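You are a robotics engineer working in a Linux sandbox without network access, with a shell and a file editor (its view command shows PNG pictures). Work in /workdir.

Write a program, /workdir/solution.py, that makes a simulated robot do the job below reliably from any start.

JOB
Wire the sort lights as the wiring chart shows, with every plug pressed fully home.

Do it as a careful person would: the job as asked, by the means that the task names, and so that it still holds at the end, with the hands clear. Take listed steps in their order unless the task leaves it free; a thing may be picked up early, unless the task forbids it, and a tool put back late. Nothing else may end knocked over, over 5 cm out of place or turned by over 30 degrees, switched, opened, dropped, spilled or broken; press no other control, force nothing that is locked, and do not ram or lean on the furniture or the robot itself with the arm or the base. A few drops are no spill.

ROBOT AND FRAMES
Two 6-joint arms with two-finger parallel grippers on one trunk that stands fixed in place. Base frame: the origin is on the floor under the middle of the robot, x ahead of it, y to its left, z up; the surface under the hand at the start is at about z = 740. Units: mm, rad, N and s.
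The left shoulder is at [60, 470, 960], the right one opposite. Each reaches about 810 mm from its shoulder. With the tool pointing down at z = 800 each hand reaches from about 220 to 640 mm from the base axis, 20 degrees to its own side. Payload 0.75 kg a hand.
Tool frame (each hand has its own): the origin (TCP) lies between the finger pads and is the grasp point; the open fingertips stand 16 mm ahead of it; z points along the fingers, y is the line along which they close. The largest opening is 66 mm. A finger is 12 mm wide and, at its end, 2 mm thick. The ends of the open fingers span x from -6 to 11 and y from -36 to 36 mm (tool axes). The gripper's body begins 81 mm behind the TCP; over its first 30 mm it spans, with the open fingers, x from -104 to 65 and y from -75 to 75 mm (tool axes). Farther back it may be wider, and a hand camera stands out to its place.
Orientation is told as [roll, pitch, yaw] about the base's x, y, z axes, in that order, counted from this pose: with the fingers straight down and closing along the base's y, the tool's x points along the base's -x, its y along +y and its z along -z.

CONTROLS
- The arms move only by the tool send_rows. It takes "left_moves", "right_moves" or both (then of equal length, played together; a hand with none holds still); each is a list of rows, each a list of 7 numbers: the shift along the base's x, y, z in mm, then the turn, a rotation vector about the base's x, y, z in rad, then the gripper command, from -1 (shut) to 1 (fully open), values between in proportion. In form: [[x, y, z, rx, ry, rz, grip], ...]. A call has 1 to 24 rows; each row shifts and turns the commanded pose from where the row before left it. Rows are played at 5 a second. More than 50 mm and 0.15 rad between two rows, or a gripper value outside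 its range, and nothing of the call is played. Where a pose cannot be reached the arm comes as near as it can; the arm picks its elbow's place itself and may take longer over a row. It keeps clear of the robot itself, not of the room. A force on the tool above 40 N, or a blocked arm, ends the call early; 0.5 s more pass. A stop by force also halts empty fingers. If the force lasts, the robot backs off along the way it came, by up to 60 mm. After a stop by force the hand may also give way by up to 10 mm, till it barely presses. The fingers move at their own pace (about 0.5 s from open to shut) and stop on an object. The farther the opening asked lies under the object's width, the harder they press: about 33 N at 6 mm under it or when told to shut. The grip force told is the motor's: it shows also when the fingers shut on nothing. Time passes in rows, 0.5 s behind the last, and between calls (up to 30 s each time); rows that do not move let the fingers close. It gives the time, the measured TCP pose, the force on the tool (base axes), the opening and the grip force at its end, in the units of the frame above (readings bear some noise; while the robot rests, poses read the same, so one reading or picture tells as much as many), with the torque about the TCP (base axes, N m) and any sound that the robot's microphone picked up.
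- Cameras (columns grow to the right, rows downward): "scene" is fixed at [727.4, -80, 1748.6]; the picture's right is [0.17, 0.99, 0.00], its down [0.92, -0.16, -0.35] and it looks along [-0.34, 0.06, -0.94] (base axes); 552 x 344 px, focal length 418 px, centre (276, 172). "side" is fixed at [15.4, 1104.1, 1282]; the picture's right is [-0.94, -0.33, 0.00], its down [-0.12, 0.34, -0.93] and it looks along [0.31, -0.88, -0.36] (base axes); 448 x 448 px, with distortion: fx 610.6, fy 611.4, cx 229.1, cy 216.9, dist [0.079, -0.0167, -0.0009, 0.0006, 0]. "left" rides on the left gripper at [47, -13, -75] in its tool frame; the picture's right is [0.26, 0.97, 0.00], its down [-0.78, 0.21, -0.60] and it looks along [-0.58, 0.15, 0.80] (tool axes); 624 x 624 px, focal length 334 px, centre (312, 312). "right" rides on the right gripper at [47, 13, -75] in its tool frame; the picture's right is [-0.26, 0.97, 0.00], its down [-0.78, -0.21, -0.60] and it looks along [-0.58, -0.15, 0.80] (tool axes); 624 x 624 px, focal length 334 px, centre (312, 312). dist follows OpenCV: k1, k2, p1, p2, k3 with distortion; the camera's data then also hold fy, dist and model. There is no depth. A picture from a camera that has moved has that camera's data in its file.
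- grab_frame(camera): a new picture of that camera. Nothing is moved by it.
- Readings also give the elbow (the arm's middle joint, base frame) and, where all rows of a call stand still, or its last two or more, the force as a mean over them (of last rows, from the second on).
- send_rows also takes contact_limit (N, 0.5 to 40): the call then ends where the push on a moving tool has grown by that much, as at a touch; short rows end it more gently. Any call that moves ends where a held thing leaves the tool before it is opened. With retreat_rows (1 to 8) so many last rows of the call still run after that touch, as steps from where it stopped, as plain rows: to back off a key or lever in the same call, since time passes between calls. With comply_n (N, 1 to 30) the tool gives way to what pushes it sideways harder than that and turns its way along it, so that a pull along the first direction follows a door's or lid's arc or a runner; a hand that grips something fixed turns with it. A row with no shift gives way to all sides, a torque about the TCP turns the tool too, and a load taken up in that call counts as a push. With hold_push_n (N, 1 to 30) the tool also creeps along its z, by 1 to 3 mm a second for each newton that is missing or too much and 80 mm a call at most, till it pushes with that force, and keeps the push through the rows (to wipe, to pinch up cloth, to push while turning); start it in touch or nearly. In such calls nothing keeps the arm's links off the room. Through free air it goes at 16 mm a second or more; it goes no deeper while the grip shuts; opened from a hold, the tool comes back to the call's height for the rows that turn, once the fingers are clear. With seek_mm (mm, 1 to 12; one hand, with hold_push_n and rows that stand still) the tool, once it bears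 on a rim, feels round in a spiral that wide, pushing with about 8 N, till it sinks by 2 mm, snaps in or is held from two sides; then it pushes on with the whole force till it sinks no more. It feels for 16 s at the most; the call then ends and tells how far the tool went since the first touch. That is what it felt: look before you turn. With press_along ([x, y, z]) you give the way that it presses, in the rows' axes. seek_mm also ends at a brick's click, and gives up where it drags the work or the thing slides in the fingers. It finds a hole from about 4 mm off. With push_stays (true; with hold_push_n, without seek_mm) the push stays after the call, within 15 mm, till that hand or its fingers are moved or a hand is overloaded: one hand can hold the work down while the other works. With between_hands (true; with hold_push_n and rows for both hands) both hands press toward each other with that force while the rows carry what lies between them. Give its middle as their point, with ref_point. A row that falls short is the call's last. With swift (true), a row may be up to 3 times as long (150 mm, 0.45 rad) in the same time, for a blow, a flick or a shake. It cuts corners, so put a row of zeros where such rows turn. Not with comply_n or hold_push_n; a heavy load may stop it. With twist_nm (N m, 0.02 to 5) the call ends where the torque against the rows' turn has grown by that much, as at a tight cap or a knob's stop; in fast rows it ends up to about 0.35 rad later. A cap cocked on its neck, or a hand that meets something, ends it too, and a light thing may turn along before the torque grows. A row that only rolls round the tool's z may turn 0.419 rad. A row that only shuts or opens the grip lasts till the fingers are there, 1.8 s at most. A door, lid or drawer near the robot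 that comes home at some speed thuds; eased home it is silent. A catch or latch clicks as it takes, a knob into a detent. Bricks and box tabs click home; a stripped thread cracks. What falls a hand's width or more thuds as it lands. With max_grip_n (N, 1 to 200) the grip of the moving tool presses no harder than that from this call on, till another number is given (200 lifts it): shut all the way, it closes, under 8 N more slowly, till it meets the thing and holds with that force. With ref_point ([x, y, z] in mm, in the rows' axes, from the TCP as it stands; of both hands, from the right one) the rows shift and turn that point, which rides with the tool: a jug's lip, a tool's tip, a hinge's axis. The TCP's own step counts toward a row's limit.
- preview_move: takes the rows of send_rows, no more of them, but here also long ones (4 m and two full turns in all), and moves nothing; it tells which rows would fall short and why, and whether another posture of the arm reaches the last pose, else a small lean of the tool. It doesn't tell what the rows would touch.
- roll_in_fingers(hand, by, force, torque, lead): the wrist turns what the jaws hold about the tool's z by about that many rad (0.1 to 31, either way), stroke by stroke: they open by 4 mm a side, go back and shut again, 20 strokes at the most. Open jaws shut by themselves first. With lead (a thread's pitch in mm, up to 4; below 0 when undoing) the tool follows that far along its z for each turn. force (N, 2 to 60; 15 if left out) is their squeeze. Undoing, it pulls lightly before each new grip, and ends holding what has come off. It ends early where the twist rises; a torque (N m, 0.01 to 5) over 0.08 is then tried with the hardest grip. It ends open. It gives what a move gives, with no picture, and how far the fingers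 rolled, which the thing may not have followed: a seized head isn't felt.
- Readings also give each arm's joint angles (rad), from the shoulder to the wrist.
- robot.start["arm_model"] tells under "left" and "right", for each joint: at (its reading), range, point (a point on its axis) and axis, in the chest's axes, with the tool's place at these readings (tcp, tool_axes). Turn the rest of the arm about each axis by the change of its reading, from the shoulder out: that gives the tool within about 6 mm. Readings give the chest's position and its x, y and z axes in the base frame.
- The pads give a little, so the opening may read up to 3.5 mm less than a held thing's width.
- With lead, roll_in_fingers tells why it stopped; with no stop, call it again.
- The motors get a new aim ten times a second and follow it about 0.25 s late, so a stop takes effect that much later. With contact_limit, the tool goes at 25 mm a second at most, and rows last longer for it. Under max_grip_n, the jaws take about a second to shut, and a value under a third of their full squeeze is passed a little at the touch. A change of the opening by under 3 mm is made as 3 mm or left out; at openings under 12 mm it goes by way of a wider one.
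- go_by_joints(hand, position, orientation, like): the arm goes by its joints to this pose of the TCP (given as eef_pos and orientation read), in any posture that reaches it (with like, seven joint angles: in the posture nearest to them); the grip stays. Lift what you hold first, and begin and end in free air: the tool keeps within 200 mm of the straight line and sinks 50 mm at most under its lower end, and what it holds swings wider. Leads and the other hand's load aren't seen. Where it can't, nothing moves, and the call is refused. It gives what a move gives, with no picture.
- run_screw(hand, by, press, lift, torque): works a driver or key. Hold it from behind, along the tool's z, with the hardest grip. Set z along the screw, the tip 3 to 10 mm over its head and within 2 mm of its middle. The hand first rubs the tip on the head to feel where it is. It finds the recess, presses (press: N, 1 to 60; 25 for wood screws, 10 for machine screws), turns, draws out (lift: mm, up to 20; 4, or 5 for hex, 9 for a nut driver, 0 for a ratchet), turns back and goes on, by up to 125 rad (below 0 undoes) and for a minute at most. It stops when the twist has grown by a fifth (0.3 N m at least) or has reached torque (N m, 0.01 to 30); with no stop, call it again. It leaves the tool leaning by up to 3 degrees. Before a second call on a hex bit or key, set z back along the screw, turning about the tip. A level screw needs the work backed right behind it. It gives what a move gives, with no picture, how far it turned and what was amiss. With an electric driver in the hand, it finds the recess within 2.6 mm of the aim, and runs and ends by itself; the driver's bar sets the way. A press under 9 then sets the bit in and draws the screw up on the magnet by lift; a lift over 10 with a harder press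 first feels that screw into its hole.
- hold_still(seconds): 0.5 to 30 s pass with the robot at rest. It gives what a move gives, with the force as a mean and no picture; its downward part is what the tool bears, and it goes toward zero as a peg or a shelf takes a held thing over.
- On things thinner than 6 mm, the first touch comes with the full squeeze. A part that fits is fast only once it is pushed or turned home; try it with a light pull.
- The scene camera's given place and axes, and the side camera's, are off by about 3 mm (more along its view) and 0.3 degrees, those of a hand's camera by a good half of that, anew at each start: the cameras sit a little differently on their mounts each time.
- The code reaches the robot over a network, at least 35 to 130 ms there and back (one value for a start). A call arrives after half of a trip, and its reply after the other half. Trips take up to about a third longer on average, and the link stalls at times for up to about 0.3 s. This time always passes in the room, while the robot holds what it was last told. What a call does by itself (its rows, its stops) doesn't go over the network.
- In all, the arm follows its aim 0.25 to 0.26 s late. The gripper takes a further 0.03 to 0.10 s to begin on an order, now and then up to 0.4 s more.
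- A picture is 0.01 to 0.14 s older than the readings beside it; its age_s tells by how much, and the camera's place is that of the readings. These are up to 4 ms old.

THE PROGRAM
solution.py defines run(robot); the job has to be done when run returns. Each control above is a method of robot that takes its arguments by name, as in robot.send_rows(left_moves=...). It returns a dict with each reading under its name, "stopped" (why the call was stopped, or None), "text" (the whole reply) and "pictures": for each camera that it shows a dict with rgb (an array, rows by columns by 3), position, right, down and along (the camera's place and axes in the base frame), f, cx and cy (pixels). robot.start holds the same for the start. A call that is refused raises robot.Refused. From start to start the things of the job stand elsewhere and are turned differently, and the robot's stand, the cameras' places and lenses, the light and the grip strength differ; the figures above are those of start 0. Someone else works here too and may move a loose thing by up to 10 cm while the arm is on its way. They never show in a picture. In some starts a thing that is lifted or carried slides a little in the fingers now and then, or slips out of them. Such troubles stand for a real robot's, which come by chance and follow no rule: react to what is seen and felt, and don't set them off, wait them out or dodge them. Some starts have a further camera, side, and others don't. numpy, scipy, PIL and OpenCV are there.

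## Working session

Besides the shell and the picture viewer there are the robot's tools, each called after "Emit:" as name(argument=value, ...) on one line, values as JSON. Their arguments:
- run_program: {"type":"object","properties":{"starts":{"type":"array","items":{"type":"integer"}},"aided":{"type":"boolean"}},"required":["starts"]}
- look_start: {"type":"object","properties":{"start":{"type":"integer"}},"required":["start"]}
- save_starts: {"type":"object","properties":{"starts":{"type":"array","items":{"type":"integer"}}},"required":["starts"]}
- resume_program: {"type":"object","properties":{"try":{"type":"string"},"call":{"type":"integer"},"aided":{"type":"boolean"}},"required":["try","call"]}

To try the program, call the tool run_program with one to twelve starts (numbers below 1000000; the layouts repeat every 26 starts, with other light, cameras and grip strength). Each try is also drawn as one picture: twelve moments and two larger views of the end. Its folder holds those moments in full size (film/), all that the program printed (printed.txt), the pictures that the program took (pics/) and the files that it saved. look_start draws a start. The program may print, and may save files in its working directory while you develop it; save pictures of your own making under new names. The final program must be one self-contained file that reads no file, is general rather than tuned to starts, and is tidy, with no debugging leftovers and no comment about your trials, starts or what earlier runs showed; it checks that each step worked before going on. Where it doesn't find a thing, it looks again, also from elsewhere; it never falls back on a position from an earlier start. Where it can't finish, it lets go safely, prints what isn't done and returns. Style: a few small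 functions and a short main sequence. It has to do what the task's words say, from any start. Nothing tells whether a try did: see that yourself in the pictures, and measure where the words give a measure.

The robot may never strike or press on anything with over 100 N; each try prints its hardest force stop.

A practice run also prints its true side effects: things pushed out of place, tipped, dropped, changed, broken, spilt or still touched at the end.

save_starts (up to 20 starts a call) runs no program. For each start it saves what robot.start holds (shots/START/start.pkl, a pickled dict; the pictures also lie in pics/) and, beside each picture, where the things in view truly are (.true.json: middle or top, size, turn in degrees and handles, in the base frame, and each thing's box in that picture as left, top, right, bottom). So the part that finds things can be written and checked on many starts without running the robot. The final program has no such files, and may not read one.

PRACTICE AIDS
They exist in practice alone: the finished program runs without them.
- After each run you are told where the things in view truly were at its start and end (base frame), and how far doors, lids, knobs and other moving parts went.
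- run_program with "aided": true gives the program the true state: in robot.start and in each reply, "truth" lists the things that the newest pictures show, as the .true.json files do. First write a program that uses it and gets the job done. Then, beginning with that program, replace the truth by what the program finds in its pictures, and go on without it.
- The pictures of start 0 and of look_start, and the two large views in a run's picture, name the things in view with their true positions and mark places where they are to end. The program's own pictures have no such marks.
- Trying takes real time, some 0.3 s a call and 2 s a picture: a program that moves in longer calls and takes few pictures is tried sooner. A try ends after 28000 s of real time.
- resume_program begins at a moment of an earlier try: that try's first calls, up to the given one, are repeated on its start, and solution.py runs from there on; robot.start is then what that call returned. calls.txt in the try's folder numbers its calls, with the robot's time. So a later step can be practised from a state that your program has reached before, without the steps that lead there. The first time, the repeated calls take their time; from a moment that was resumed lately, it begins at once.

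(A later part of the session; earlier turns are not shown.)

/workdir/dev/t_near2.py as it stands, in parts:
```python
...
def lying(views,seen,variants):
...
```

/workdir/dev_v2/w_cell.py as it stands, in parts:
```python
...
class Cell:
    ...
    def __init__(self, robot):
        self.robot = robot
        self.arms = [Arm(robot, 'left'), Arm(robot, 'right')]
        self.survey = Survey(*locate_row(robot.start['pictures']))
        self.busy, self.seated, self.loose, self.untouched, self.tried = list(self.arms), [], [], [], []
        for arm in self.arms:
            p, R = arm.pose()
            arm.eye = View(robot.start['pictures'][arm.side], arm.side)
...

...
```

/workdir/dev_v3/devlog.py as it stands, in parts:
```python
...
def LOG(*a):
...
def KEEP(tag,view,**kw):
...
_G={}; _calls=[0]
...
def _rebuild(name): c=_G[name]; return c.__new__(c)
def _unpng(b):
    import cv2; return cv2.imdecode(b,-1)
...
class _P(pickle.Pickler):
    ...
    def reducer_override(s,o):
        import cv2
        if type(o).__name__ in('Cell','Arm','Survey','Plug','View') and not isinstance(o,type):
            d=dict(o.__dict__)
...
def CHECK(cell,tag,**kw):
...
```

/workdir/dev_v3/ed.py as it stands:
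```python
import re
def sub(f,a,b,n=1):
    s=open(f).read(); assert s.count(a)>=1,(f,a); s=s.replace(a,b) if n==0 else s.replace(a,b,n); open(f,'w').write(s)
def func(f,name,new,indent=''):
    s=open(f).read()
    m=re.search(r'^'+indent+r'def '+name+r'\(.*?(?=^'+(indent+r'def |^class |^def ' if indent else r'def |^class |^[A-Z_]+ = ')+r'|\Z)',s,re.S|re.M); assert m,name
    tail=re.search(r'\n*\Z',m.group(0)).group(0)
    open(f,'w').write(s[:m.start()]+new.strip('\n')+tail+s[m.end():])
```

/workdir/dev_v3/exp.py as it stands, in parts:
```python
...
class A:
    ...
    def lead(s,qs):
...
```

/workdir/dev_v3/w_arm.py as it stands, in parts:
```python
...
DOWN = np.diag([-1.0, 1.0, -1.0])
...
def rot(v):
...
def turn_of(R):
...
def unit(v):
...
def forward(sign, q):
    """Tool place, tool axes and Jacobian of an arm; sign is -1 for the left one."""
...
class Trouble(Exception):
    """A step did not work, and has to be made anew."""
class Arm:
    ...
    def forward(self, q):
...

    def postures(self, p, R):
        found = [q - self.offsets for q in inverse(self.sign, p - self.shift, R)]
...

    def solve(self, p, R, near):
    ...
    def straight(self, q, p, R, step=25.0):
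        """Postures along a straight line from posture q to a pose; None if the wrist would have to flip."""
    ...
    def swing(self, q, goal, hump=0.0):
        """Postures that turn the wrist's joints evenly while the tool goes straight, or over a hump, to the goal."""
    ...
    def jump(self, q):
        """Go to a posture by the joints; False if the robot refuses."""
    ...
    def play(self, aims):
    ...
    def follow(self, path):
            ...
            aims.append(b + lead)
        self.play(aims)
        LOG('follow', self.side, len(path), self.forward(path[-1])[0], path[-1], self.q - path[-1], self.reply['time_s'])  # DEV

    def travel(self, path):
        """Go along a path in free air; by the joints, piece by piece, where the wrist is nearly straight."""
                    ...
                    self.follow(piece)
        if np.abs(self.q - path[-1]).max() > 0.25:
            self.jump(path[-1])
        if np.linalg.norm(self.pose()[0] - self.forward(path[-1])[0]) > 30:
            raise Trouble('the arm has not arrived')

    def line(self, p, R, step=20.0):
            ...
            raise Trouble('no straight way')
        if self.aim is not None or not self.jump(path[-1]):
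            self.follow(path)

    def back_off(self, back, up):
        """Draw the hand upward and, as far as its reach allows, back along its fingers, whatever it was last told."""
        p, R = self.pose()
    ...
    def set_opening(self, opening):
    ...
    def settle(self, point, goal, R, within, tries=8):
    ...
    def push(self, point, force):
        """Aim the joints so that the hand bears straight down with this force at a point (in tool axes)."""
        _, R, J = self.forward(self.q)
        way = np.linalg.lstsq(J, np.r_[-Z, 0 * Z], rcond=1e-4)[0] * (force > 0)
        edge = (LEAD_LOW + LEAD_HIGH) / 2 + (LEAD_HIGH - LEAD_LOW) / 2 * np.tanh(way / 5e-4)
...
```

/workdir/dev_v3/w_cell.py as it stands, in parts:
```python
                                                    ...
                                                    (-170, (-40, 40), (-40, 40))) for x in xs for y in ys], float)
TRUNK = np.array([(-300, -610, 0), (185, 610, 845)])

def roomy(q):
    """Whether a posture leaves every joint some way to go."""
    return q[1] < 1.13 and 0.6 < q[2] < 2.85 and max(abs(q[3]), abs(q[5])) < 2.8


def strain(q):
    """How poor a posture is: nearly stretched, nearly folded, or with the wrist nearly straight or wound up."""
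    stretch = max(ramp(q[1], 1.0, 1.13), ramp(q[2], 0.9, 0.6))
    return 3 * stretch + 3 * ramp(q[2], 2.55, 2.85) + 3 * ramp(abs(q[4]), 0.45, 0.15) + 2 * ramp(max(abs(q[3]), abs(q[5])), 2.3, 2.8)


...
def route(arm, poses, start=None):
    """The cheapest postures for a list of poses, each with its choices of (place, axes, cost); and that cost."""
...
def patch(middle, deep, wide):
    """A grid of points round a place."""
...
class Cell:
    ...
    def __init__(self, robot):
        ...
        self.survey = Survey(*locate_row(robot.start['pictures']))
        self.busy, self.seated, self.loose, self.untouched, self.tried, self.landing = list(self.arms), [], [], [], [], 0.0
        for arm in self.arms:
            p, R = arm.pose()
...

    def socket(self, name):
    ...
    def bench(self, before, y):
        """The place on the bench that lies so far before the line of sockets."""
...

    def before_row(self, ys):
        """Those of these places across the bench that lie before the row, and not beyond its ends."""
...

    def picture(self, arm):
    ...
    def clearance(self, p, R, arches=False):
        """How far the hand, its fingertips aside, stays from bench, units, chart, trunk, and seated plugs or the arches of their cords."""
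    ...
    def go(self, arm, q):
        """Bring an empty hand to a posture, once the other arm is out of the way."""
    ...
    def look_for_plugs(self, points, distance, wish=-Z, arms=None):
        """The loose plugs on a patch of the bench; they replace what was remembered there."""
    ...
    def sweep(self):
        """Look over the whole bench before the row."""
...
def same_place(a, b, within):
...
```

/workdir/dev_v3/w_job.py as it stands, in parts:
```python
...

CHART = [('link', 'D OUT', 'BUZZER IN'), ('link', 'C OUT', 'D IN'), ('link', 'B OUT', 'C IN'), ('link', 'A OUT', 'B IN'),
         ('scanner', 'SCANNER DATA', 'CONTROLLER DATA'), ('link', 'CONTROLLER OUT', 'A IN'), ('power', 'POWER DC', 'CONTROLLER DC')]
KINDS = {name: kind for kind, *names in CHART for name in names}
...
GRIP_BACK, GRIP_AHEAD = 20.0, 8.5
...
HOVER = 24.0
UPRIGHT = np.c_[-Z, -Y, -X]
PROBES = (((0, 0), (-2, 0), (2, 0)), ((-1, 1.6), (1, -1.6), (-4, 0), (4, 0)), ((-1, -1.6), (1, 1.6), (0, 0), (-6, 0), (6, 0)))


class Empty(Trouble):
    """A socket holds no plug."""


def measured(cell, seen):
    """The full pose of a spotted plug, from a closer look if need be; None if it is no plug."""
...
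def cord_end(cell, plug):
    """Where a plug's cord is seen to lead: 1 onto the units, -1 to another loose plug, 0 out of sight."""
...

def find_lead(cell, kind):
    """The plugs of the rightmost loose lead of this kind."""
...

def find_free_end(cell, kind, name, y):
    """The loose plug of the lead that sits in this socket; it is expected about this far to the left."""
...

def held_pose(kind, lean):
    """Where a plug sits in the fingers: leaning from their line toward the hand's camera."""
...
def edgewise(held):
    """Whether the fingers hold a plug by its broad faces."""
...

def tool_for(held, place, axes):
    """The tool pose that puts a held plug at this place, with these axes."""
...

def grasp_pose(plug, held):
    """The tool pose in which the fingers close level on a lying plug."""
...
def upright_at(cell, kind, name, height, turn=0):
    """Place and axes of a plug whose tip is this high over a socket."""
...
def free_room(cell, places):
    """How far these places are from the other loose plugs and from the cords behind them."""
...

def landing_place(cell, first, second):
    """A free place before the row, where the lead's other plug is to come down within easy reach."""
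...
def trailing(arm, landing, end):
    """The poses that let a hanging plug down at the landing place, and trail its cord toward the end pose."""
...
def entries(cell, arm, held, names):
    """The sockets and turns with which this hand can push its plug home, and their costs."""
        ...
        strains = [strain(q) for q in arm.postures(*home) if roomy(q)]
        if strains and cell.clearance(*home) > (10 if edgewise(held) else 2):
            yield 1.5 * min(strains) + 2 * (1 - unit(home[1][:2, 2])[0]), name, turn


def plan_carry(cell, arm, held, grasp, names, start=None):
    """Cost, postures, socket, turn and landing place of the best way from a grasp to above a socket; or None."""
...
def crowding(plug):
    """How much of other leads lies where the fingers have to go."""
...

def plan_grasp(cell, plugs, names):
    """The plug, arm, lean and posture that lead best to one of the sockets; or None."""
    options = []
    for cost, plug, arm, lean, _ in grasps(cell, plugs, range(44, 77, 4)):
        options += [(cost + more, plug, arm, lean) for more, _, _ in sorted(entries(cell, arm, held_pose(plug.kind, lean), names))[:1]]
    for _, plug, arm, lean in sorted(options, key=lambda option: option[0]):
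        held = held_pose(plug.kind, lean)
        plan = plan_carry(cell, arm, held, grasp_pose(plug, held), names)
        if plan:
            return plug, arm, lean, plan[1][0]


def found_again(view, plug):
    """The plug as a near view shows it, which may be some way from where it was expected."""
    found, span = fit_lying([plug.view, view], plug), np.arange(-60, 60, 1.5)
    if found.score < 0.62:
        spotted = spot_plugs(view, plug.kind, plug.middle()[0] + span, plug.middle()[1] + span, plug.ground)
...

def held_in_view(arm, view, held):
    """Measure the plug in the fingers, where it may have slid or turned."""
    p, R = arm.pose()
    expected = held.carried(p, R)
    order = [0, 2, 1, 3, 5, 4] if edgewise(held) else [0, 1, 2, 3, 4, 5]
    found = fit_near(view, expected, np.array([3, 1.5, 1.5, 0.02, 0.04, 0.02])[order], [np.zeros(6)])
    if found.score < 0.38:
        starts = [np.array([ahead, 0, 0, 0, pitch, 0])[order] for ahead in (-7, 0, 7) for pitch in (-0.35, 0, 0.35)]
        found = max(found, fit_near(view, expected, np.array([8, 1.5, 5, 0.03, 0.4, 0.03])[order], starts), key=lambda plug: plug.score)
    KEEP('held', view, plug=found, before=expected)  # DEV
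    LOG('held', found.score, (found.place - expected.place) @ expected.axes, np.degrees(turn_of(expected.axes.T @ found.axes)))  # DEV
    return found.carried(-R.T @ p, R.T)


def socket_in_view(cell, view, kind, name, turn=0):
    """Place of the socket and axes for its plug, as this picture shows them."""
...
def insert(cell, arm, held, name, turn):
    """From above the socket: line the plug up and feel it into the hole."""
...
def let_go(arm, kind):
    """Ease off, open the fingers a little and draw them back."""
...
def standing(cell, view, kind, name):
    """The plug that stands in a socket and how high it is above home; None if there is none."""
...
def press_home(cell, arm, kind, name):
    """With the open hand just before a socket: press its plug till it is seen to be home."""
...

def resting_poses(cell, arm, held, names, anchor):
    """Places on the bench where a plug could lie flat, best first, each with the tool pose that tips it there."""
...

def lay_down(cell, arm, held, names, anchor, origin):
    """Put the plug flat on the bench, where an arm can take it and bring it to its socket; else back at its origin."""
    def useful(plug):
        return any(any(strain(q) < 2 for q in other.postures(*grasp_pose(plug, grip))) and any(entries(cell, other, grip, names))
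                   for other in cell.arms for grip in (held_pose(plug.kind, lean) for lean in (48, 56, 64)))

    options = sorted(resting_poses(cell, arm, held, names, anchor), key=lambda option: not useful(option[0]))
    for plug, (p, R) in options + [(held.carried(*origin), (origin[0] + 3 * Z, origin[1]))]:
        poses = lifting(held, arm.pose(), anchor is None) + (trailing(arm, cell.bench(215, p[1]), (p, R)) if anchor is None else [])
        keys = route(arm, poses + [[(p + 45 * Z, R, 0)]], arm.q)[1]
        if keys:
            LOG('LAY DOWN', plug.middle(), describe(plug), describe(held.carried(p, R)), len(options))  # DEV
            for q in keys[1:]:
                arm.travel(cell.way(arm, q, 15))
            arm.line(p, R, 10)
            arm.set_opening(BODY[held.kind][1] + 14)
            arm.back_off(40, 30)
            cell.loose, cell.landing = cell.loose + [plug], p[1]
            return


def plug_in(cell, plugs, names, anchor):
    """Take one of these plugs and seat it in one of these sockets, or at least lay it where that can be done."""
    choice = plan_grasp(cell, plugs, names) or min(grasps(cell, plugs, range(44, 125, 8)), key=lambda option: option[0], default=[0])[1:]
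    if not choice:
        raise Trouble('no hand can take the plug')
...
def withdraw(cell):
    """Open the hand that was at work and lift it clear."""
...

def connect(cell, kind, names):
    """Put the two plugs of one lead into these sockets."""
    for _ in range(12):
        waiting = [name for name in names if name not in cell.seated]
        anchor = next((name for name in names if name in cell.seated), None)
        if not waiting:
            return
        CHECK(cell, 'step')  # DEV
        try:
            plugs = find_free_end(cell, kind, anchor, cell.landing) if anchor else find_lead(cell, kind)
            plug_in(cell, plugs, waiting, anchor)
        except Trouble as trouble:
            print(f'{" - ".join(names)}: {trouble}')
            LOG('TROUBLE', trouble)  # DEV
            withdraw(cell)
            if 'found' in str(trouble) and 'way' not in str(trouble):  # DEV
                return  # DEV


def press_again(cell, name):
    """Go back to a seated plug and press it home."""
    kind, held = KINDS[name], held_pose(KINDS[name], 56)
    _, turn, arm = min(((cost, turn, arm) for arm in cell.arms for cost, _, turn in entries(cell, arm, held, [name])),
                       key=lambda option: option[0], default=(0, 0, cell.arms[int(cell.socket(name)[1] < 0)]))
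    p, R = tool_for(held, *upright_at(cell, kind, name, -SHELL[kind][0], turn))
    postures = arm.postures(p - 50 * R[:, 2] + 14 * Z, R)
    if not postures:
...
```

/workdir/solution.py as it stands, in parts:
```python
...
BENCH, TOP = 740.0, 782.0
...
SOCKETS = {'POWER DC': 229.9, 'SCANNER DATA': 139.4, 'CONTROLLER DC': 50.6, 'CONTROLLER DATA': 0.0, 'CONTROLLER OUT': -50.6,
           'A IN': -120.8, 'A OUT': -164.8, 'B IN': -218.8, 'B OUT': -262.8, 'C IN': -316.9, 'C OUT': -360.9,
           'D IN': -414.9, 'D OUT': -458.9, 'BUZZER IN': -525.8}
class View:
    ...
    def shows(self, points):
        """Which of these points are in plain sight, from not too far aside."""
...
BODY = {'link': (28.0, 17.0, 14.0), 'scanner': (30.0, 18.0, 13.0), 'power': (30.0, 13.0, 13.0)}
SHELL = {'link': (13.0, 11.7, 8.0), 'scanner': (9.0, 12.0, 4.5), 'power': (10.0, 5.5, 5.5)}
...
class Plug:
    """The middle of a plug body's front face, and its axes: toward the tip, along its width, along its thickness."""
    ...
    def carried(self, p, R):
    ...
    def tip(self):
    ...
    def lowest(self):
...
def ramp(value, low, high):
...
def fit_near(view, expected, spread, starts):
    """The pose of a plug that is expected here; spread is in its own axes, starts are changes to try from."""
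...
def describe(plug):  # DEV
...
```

```bash
cd /workdir/dev; cat > e1.py <<'E'
from ed import *
A,C,J='w_arm.py','w_cell.py','w_job.py'
sub(A,"""        self.play(aims)
        LOG('follow'""","""        self.play(aims)
        if self.distance_to(path[-1]) > 11:
            self.aim = None
        LOG('follow'""")
sub(A,"""    def postures(self, p, R):""","""    def distance_to(self, q):
        return np.linalg.norm(self.pose()[0] - self.forward(q)[0])

    def postures(self, p, R):""")
sub(A,"""        if np.abs(self.q - path[-1]).max() > 0.25:
            self.jump(path[-1])
        if np.linalg.norm(self.pose()[0] - self.forward(path[-1])[0]) > 30:""","""        if self.aim is None or np.abs(self.q - path[-1]).max() > 0.25:
            self.jump(path[-1])
        if self.distance_to(path[-1]) > 30:""")
sub(A,"""        if self.aim is not None or not self.jump(path[-1]):
            self.follow(path)
""","""        if self.aim is not None or not self.jump(path[-1]):
            self.follow(path)
        if self.aim is None:
            raise Trouble('the arm has not arrived')
""")
sub(A,"bears straight down with this force at a point (in tool axes).","bears straight down, or pulls up, with this force at a point (in tool axes).")
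sub(A,"[0] * (force > 0)","[0] * np.sign(force)")
sub(C,"(185, 610, 845)","(187, 610, 845)")
sub(C,"max(abs(q[3]), abs(q[5])) < 2.8\n","max(abs(q[3]), abs(q[5])) < 2.9\n")
sub(C,"2.3, 2.8)","2.3, 2.9)")
sub(C,"""        self.busy, self.seated, self.loose, self.untouched, self.tried, self.landing = list(self.arms), [], [], [], [], 0.0
""","""        self.busy, self.seated, self.loose, self.untouched, self.tried = list(self.arms), [], [], [], []
        self.expected, self.turnovers = None, 0
""")
sub(C,"""    def before_row(self, ys):""","""    def lying(self, kind, before, y, heading):
        \"\"\"A plug that would lie flat at such a place, with its tip this way (degrees).\"\"\"
        return Plug(kind, self.bench(before, y) + 7 * Z, rot(np.radians(heading) * Z))

    def before_row(self, ys):""")
sub(J,"""CHART = [('link', 'D OUT', 'BUZZER IN'), ('link', 'C OUT', 'D IN'), ('link', 'B OUT', 'C IN'), ('link', 'A OUT', 'B IN'),
         ('scanner', 'SCANNER DATA', 'CONTROLLER DATA'), ('link', 'CONTROLLER OUT', 'A IN'), ('power', 'POWER DC', 'CONTROLLER DC')]""",
"""from collections import namedtuple

CHART = [('link', 'B OUT', 'C IN'), ('link', 'C OUT', 'D IN'), ('link', 'D OUT', 'BUZZER IN'), ('link', 'A OUT', 'B IN'),
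         ('link', 'CONTROLLER OUT', 'A IN'), ('scanner', 'SCANNER DATA', 'CONTROLLER DATA'), ('power', 'POWER DC', 'CONTROLLER DC')]""")
sub(J,"""class Empty(Trouble):
    \"\"\"A socket holds no plug.\"\"\"
""","""Grasp = namedtuple('Grasp', 'cost plug arm lean pose posture')


class Empty(Trouble):
    \"\"\"A socket holds no plug.\"\"\"


class Lost(Trouble):
    \"\"\"The free end of a lead is nowhere on the bench.\"\"\"
""")
sub(J,"(6, 0)))\n\n\nGrasp","(6, 0)))\nGrasp")
func(J,'find_lead','''
def partner_of(cell, plug):
    """The loose plug that lies abreast of this one, and so most likely belongs to its lead; or None."""
    def mismatch(other):
        along, aside, _ = (other.middle() - plug.middle()) @ rot(np.arctan2(plug.axes[1, 0], plug.axes[0, 0]) * Z)
        return abs(along) + 0.2 * abs(aside) + 100 * np.linalg.norm(other.axes[:2, 0] - plug.axes[:2, 0])

    return min((other for other in cell.loose if other.kind == plug.kind and not same_place(other, plug, 15) and mismatch(other) < 70), key=mismatch, default=None)


def find_lead(cell, kind, names):
    """The plugs of the loose lead of this kind that lies nearest to these sockets."""
    def known():
        return sorted((plug for plug in cell.loose if plug.kind == kind), key=lambda plug: abs(plug.middle()[1] - middle))

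    middle = np.mean([cell.socket(name)[1] for name in names])
    half_done = sum(KINDS[name] == kind for name in cell.seated) % 2
    for attempt in range(7):
        if not known() or attempt == 3:
            cell.sweep()
            continue
        nearest = known()[0]
        found = cell.look_for_plugs(patch((nearest.middle() + (partner_of(cell, nearest) or nearest).middle()) / 2 - 30 * X, 70, 70), 230)
        cell.loose = [plug for plug in cell.loose if not (half_done and plug in found and cord_end(cell, plug) > 0)]
        if known() and known()[0] in found:
            plugs = [measured(cell, plug) for plug in known() if plug in found and same_place(plug, known()[0], 75)]
            if any(plugs):
                return [plug for plug in plugs if plug]
    raise Trouble(f'no {kind} lead is found')
''')
func(J,'find_free_end','''
def find_free_end(cell, kind, name):
    """The loose plug of the lead that sits in this socket."""
    def merit(plug):
        if kind != 'link':
            return 2 + plug.score
        expected = same_place(plug, cell.expected, 30) and plug.axes[:, 0] @ cell.expected.axes[:, 0] > 0.7
        return 2 * cord_end(cell, plug) - plug.axes[0, 0] + expected - 1.5 * any(same_place(plug, old, 8) for old in cell.untouched)

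    at, y = cell.expected.middle() + 15 * X, cell.socket(name)[1]
    for middle, least in ((at, 1.5), (cell.bench(100, y), 1.5), (cell.bench(110, y + 120), 1.5), (cell.bench(110, y - 120), 1.5), (cell.bench(210, y), 0.5),
                          (cell.bench(70, y + 50), 0.5), (cell.bench(70, y - 50), 0.5), (cell.bench(130, y + 190), 0), (cell.bench(130, y - 190), 0), (at, -0.9)):
        found = cell.look_for_plugs(patch(middle, 90, 100), 270, np.array([0.2, 0, -1]))
        found = [plug for plug in found if plug.kind == kind and np.linalg.norm(plug.middle() - cell.socket(name)) < 340]
        LOG('  merits', *[(round(merit(plug), 1), cord_end(cell, plug)) for plug in found])  # DEV
        for seen in sorted((plug for plug in found if merit(plug) > least), key=merit, reverse=True):
            plug = measured(cell, seen)
            if plug:
                cell.expected = plug
                return [plug]
    raise Lost(f'the other end of the lead in {name} is not found')
''')
func(J,'held_pose','''
def held_pose(kind, lean, by_faces=False):
    """Where a plug sits in the fingers: leaning from their line toward the hand's camera, held by its sides or by its broad faces."""
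    along = rot(np.radians(lean) * Y) @ Z
    wide = np.cross(along, -Y) if by_faces else -Y
    return Plug(kind, GRIP_AHEAD * Z + GRIP_BACK * along, np.c_[along, wide, np.cross(along, wide)])
''')
func(J,'grasp_pose','''
def grasp_pose(plug, lean, skew=0):
    """The tool pose in which the fingers close level on a lying plug, turned from its line by skew (degrees)."""
    along = rot(np.radians(skew) * Z) @ plug.axes[:, 0]
    level = unit(np.cross(Z, along))
    return tool_for(held_pose(plug.kind, lean), plug.at(-GRIP_BACK * X) + GRIP_BACK * along, np.c_[along, level, np.cross(along, level)])
''')
func(J,'landing_place','''
def landing_place(cell, first, second, bend):
    """A free place before the row for the lead's other plug to come down; it lies flat most often on the side away from the cord's bend."""
    a, b = cell.socket(first)[1], cell.socket(second)[1]

    def merit(y):
        room = free_room(cell, [cell.bench(before, y) for before in (200, 160, 120)])
        return min(room, 75) - 0.25 * abs(y - a - np.clip(b - a, -100, 100) / 2) - 0.5 * max(0, 110 - y * np.sign(b)) + 0.4 * np.clip(bend * (a - y), -30, 50)

    return cell.bench(215, max(cell.before_row(a + np.arange(-110, 111, 10)), key=merit))
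''')
func(J,'lifting','''
def lifting(held, pose, whole):
    """The poses that raise a plug from the bench, or its whole lead."""
    p, R = pose
    poses = [[(p + 60 * Z - 10 * R[:, 2] * (X + Y), rot(yaw * Z) @ R, 4 * abs(yaw)) for yaw in (0, -0.3, 0.3)]]
    if whole:
        poses.append([(np.r_[(p - back * R @ held.axes[:, 0])[:2], 1000], rot(angle * R[:, 1]) @ R, abs(back - 40) / 40 + abs(angle - 0.25))
                      for back in (0, 40, 90) for angle in (-0.3, 0.25, 0.6)])
    return poses
''')
sub(J,"(10 if edgewise(held) else 2)","(3.5 if edgewise(held) else 2)")
sub(J,"""            yield 1.5 * min(strains) + 2 * (1 - unit(home[1][:2, 2])[0]), name, turn
""","""            outer = abs(cell.socket(name)[1]) > min(abs(cell.socket(other)[1]) for other in names)
            yield 1.5 * min(strains) + 2 * (1 - unit(home[1][:2, 2])[0]) + 1.5 * outer, name, turn
""")
func(J,'plan_carry','''
def plan_carry(cell, arm, held, pose, names, bend, start=None):
    """Postures, socket, turn and landing place of the best way from the pose of a grasp to above a socket; or None."""
    for _, name, turn in sorted(entries(cell, arm, held, names)):
        hover = tool_for(held, *upright_at(cell, held.kind, name, HOVER, turn))
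        landing = landing_place(cell, name, *set(names) - {name}, bend) if len(names) == 2 else None
        poses = lifting(held, pose, len(names) == 2) + (trailing(arm, landing, hover) if len(names) == 2 else []) + [[(*hover, 0)]]
        keys = route(arm, poses, start)[1] if start is not None else route(arm, [[(*pose, 0)]] + poses)[1]
        if keys:
            return keys, name, turn, landing
''')
func(J,'grasps','''
def grasps(cell, plug, arm):
    """Every way for this arm to take a plug; ways that have failed cost more."""
    crowd = 12 * crowding(plug)
    for lean, skew in itertools.product(range(44, 125, 4), (0, -12, 12)):
        p, R = grasp_pose(plug, lean, skew)
        near = p - 32 * R[:, 2] + 6 * Z
        room = min(cell.clearance(p, R), cell.clearance(near, R))
        postures = [q for q in arm.postures(p, R) if roomy(q) and arm.straight(q, near, R)] if room > 3 else []
        failed = sum(2 + 2 * (old.arm.side == arm.side and abs(lean - old.lean) < 7) for old in cell.tried if same_place(old.plug, plug, 12))
        for q in postures:
            yield Grasp(crowd + failed + abs(skew) / 3 + ((lean - 56) / 10) ** 2 + 3 * ramp(room, 15, 3) + strain(q), plug, arm, lean, (p, R), q)


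def bend_of(cell, plug):
    """To which side of a plug its cord turns: 1 to the left, -1 to the right, 0 if that is not known."""
    partner = partner_of(cell, plug)
    return np.sign(np.cross(plug.axes[:, 0], partner.middle() - plug.middle())[2]) if partner else 0
''')
func(J,'plan_grasp','''
def plan_grasp(cell, plugs, names):
    """The grasp that leads best to one of the sockets or, failing that, lets the plug be laid elsewhere."""
    options = []
    for plug, arm in itertools.product(plugs, cell.arms):
        bend = bend_of(cell, plug) if len(names) == 2 else 0
        for grasp in grasps(cell, plug, arm):
            options.append((grasp.cost + 12, grasp, None))
            for cost, name, _ in sorted(entries(cell, arm, held_pose(plug.kind, grasp.lean), names))[:1]:
                onward = np.sign(sum(SOCKETS[other] - SOCKETS[name] for other in names))
                options.append((grasp.cost + cost + 0.8 * bend * onward, grasp, bend))
    for _, grasp, bend in sorted(options, key=lambda option: option[0]):
        if bend is None or plan_carry(cell, grasp.arm, held_pose(grasp.plug.kind, grasp.lean), grasp.pose, names, bend):
            return grasp
    raise Trouble('no hand can take the plug')
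''')
func(J,'pick','''
def come_near(cell, grasp, names):
    """Look at the plug from just above it, and amend the grasp by what that shows."""
    arm, (p, R), opening = grasp.arm, grasp.pose, BODY[grasp.plug.kind][1] + 18
    near = arm.solve(p - 32 * R[:, 2] + 6 * Z, R, grasp.posture)
    high = arm.solve(p - 50 * R[:, 2] + 45 * Z, R, grasp.posture)
    cell.go(arm, near if high is None or np.abs(high - near).max() > 1 else high)
    arm.grip = opening / 33 - 1
    arm.travel(arm.swing(arm.q, near))
    if abs(arm.opening - opening) > 4:
        arm.set_opening(opening)
    plug = found_again(cell.picture(arm), grasp.plug)
    on_side = plug.kind != 'power' and abs(plug.axes[2, 1]) > 0.75

    def cost(other):
        return other.cost + abs(other.lean - grasp.lean) / 5 + 5 * (not any(entries(cell, arm, held_pose(plug.kind, other.lean, on_side), names)))

    options = [other for other in grasps(cell, plug, arm) if arm.straight(arm.q, other.pose[0] - 22 * other.pose[1][:, 2], other.pose[1])]
    if not options:
        raise Trouble('the hand cannot take the plug as it lies')
    return min(options, key=cost)


def pick(cell, grasp, names):
    """Take a plug, and tell how it sits in the fingers."""
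    arm, (_, width, thickness) = grasp.arm, BODY[grasp.plug.kind]
    try:
        grasp = come_near(cell, grasp, names)
    finally:
        cell.tried.append(grasp)
    p, R = grasp.pose
    floor = grasp.plug.ground - 16 * R[2, 2] + 6 * abs(R[2, 0])
    p = np.r_[p[:2], max(p[2], floor)]
    arm.line(p - 22 * R[:, 2], R, 8)
    arm.line(p - 12 * R[:, 2], R, 6)
    arm.settle(0 * Z, p - 9 * R[:, 2], R, 1.3, 3)
    arm.line(p - (1.5 if p[2] < floor + 1.5 else 0) * Z, R, 4)
    p, R = arm.pose()
    arm.set_opening(0)
    taken = grasp.plug.carried(-R.T @ p, R.T)
    lean = np.degrees(np.arctan2(taken.axes[0, 0], taken.axes[2, 0]))
    LOG('picked', arm.opening, arm.reply[arm.side + '_grip_force'], taken.place, grasp.lean, np.degrees(np.arcsin(taken.axes[1, 0])), lean)  # DEV
    if not thickness - 3.5 < arm.opening < np.hypot(width, thickness) + 2:
        raise Trouble('the fingers do not hold the plug')
    held = held_pose(taken.kind, lean, width > thickness and arm.opening < (width + thickness) / 2 - 1.3)
    held.place = taken.place * [1, 0, 1]
    return held
''')
func(J,'held_in_view','''
def held_in_view(arm, view, held):
    """Measure the plug in the fingers, where it may have slid or turned."""
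    p, R = arm.pose()
    expected = held.carried(p, R)
    order = [0, 2, 1, 3, 5, 4] if edgewise(held) else [0, 1, 2, 3, 4, 5]
    found = fit_near(view, expected, np.array([3, 1.5, 3, 0.02, 0.08, 0.02])[order], [np.array([0, 0, 0, 0, pitch, 0])[order] for pitch in (-0.08, 0, 0.08)])
    if found.score < 0.38:
        starts = [np.array([ahead, 0, 0, 0, pitch, 0])[order] for ahead in (-7, 0, 7) for pitch in (-0.35, 0, 0.35)]
        slid = fit_near(view, expected, np.array([8, 1.5, 5, 0.03, 0.4, 0.03])[order], starts)
        found = slid if slid.score > found.score + 0.09 else found
    KEEP('held', view, plug=found, before=expected)  # DEV
    LOG('held', found.score, (found.place - expected.place) @ expected.axes, np.degrees(turn_of(expected.axes.T @ found.axes)))  # DEV
    return found.carried(-R.T @ p, R.T)
''')
func(J,'resting_poses','''
def resting_places(cell, kind, names, anchor, y, far):
    """Places near y where a plug could lie flat for a hand that reaches one of the sockets, with their costs."""
    def takes(arm, plug, lean, skew):
        pose = grasp_pose(plug, lean, skew)
        return any(roomy(q) and strain(q) < 2.5 for q in arm.postures(*pose)) and cell.clearance(*pose) > 8

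    grips = [(arm, lean) for arm in cell.arms for lean in (48, 56, 64, 72) if any(entries(cell, arm, held_pose(kind, lean), names))]
    if anchor:
        spots = itertools.product((205, 175, 145), cell.before_row(y + np.arange(-180, 181, 30)), (180, 145, 215))
    else:
        spots = itertools.product((150, 120, 90), cell.before_row(y + np.arange(-480, 481, 20)), (0, -25, 25))
    for before, across, heading in spots:
        plug = cell.lying(kind, before, across, heading)
        if not anchor or np.linalg.norm(plug.place - cell.socket(anchor)) < 250:
            doubt = np.mean([not any(takes(arm, plug, lean, skew) for arm, lean in grips) for skew in (-18, 0, 18)])
            crowd = ramp(free_room(cell, [plug.place, plug.at(-40 * X)]), 55, 15)
            yield 12 * doubt + 5 * crowd + abs(across - y) / 70 + abs(before - (205 if far else 145)) / 30 + 2 * abs(plug.axes[1, 0]) + np.random.rand(), plug


def resting_poses(cell, held, plug):
    """Tool poses that set a held plug down there, with their costs; one held by its faces is tipped over, this way and that by turns."""
    slants = [(35, 25), (35, 155), (25, 33), (25, 147)] if edgewise(held) else [(0, 0), (15, 0), (30, 0)]
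    for pitch, roll in slants:
        tipped = Plug(held.kind, plug.place, plug.axes @ rot(np.radians(pitch) * Y) @ rot(np.radians(roll) * X))
        p, R = tool_for(held, plug.place + (BENCH + 4 - tipped.lowest()) * Z, tipped.axes)
        if cell.clearance(p, R) > 2:
            yield p, R, 5 * ((roll > 90) == cell.turnovers % 2) if edgewise(held) else pitch / 20


def stretching(cell, anchor, plug, p, R):
    """The poses, before a plug is laid, that draw its anchored cord nearly straight, so that the cord's bend comes to lie on the bench."""
    out = (plug.place - cell.socket(anchor)) * (X + Y)
    return [[(p + 50 * Z + unit(out) * reach - out, R, (295 - reach) / 20) for reach in (295, 270, 245, np.linalg.norm(out))]]
''')
func(J,'lay_down','''
def lay_down(cell, arm, held, names, anchor, origin):
    """Put the plug flat on the bench, where a hand can take it and bring it to its socket; else back at its origin."""
    awry = edgewise(held) or crooked(arm, held)
    y = np.mean([cell.socket(name)[1] for name in (*names, anchor)]) if anchor else origin[0][1]
    options = []
    for cost, plug in sorted(resting_places(cell, held.kind, names, anchor, y, anchor and awry), key=lambda option: option[0]):
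        if options and cost > min(option[0] for option in options):
            break
        for p, R, more in resting_poses(cell, held, plug):
            poses = lifting(held, arm.pose(), False) + (stretching(cell, anchor, plug, p, R) if anchor and awry else [])
            way, keys = route(arm, poses + [[(p + 45 * Z, R, 0)], [(p, R, 0)]], arm.q)
            if keys:
                options.append((cost + more + 0.5 * way, plug, keys[1:-1], p, R))
    if not options:
        options = [(0, held.carried(*origin), route(arm, [[(origin[0] + 30 * Z, origin[1], 0)]], arm.q)[1][1:], origin[0] + 3 * Z, origin[1])]
    _, plug, keys, p, R = min(options, key=lambda option: option[0])
    LOG('LAY DOWN', plug.middle(), describe(plug), describe(held.carried(p, R)), len(options), _)  # DEV
    cell.loose, cell.expected, cell.turnovers = cell.loose + [plug], plug, cell.turnovers + edgewise(held)
    for q in keys:
        arm.travel(cell.way(arm, q, 15))
    arm.line(p, R, 10)
    arm.set_opening(BODY[held.kind][1] + 14)
    arm.back_off(40, 30)
''')
sub(J,'''def tool_for(''','''def crooked(arm, held):
    """Whether the fingers have caught a plug by its corners."""
    return arm.opening > BODY[held.kind][1] - 0.2


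def tool_for(''')
func(J,'plug_in','''
def seat(cell, arm, held, names, anchor, bend):
    """Bring the plug in the hand to one of these sockets and press it home, or at least lay it where that can be done."""
    origin = arm.pose()
    try:
        plan = None if crooked(arm, held) else plan_carry(cell, arm, held, origin, names, bend, arm.q)
        if plan is None:
            raise Trouble('this hand cannot bring the plug to its socket as it holds it')
        keys, name, turn, landing = plan
        LOG('CARRY', name, turn, landing, bend, 'Q' if edgewise(held) else '')  # DEV
        if not anchor:
            cell.expected = cell.lying(held.kind, 140, landing[1], 180)
        for q in keys[1:]:
            arm.travel(cell.way(arm, q, 15, 30 if anchor and q is keys[-1] else 0))
        insert(cell, arm, held, name, turn)
    except Trouble as trouble:
        LOG('TROUBLE holding', trouble, arm.opening)  # DEV
        if arm.opening > 9:
            lay_down(cell, arm, held, names, anchor, origin)
        elif not anchor:
            withdraw(cell)
            cell.sweep()
        raise
    let_go(arm, held.kind)
    press_home(cell, arm, held.kind, name)
    cell.seated.append(name)
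    LOG('SEATED', name, arm.reply['time_s'])  # DEV


def plug_in(cell, plugs, names, anchor):
    """Take one of these plugs and seat it in one of these sockets."""
    grasp = plan_grasp(cell, plugs, names)
    plug, bend = grasp.plug, bend_of(cell, grasp.plug)
    LOG('PLAN', names, grasp.arm.side, grasp.lean, plug.middle(), describe(plug), plug.score, crowding(plug), grasp.posture, grasp.cost)  # DEV
    own = [plug] if anchor else [plug, partner_of(cell, plug) or plug]
    cell.untouched = [other for other in cell.loose if not any(same_place(other, each, 15) for each in own)]
    held = pick(cell, grasp, names)
    cell.loose = list(cell.untouched)
    seat(cell, grasp.arm, held, names, anchor, bend)


def come_before(cell, name):
    """Bring an open hand just before a seated plug; gives the arm and the turn with which it would hold the plug."""
    kind, held = KINDS[name], held_pose(KINDS[name], 56)
    _, turn, arm = min(((cost, turn, arm) for arm in cell.arms for cost, _, turn in entries(cell, arm, held, [name])),
                       key=lambda option: option[0], default=(0, 0, cell.arms[int(cell.socket(name)[1] < 0)]))
    p, R = tool_for(held, *upright_at(cell, kind, name, -SHELL[kind][0], turn))
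    postures = arm.postures(p - 50 * R[:, 2] + 14 * Z, R)
    if not postures:
        raise Trouble(f'no hand reaches {name}')
    cell.go(arm, min(postures, key=strain))
    arm.set_opening(BODY[kind][1] + 13)
    return arm, turn


def plug_anew(cell, name, names):
    """Pull a seated plug out and seat it again, which lays its cord and its other plug afresh."""
    cell.seated.remove(name)
    arm, turn = come_before(cell, name)
    view, held = cell.picture(arm), held_pose(KINDS[name], 56)
    if standing(cell, view, held.kind, name)[0] is None:
        raise Empty(f'the plug has not stayed in {name}')
    p, R = tool_for(held, *socket_in_view(cell, view, held.kind, name, turn))
    try:
        arm.line(p - 16 * R[:, 2], R, 8)
        arm.settle(0 * Z, p - 12 * R[:, 2], R, 1.0, 4)
        arm.line(p, R, 4)
        arm.set_opening(0)
        for force in range(6, 33, 4):
            arm.push(held.tip(), -force)
            LOG('  pull', force, arm.pose()[0] - p, arm.reply[arm.side + '_force'], arm.opening)  # DEV
            if arm.pose()[0][2] > p[2] + SHELL[held.kind][0]:
                break
        else:
            raise Trouble(f'the plug in {name} does not come out')
    except Trouble:
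        cell.seated.append(name)
        raise
    seat(cell, arm, held, names, None, 0)
''')
func(J,'connect','''
def connect(cell, kind, names):
    """Put the two plugs of one lead into these sockets."""
    failures = 0
    for _ in range(24):
        waiting = [name for name in names if name not in cell.seated]
        anchor = next((name for name in names if name in cell.seated), None)
        if not waiting:
            return
        CHECK(cell, 'step')  # DEV
        try:
            if anchor and failures >= 7:
                failures = 0
                LOG('ANEW', anchor)  # DEV
                plug_anew(cell, anchor, names)
            else:
                plug_in(cell, find_free_end(cell, kind, anchor) if anchor else find_lead(cell, kind, names), waiting, anchor)
            failures = 0
        except Trouble as trouble:
            print(f'{" - ".join(names)}: {trouble}')
            LOG('TROUBLE', trouble)  # DEV
            failures += 7 if isinstance(trouble, Lost) else 1
            withdraw(cell)
            if 'lead is found' in str(trouble):  # DEV
                return  # DEV
''')
func(J,'press_again','''
def press_again(cell, name):
    """Go back to a seated plug and press it home."""
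    arm, _ = come_before(cell, name)
    arm.snapped = False
    press_home(cell, arm, KINDS[name], name)
''')
sub('devlog.py',"if type(o).__name__ in('Cell'","if type(o).__name__=='Grasp' and not isinstance(o,type): return _grasp,(tuple(o),)\n        if type(o).__name__ in('Cell'")
sub('devlog.py',"def _unpng(b):","def _grasp(t): return _G['Grasp'](*t)\ndef _unpng(b):")
E
python3 e1.py && python3 build.py && python3 -c "import ast;ast.parse(open('/workdir/solution.py').read())"; grep -n "landing\b" w_job.py | head -30; grep -n "grasp_pose\|cell.tried" w_job.py
```

```text
1456 lines
162:def trailing(arm, landing, end):
163:    """The poses that let a hanging plug down at the landing place, and trail its cord toward the end pose."""
166:            for place, share in ((landing + 290 * Z - 20 * X, 1), (landing + 240 * Z - 20 * X, 1), ((landing + p) / 2 * (X + Y) + 940 * Z, 0.5))]
180:    """Postures, socket, turn and landing place of the best way from the pose of a grasp to above a socket; or None."""
183:        landing = landing_place(cell, name, *set(names) - {name}, bend) if len(names) == 2 else None
184:        poses = lifting(held, pose, len(names) == 2) + (trailing(arm, landing, hover) if len(names) == 2 else []) + [[(*hover, 0)]]
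187:            return keys, name, turn, landing
477:        keys, name, turn, landing = plan
478:        LOG('CARRY', name, turn, landing, bend, 'Q' if edgewise(held) else '')  # DEV
480:            cell.expected = cell.lying(held.kind, 140, landing[1], 180)
123:def grasp_pose(plug, lean, skew=0):
201:        p, R = grasp_pose(plug, lean, skew)
205:        failed = sum(2 + 2 * (old.arm.side == arm.side and abs(lean - old.lean) < 7) for old in cell.tried if same_place(old.plug, plug, 12))
273:        cell.tried.append(grasp)
413:        pose = grasp_pose(plug, lean, skew)
```

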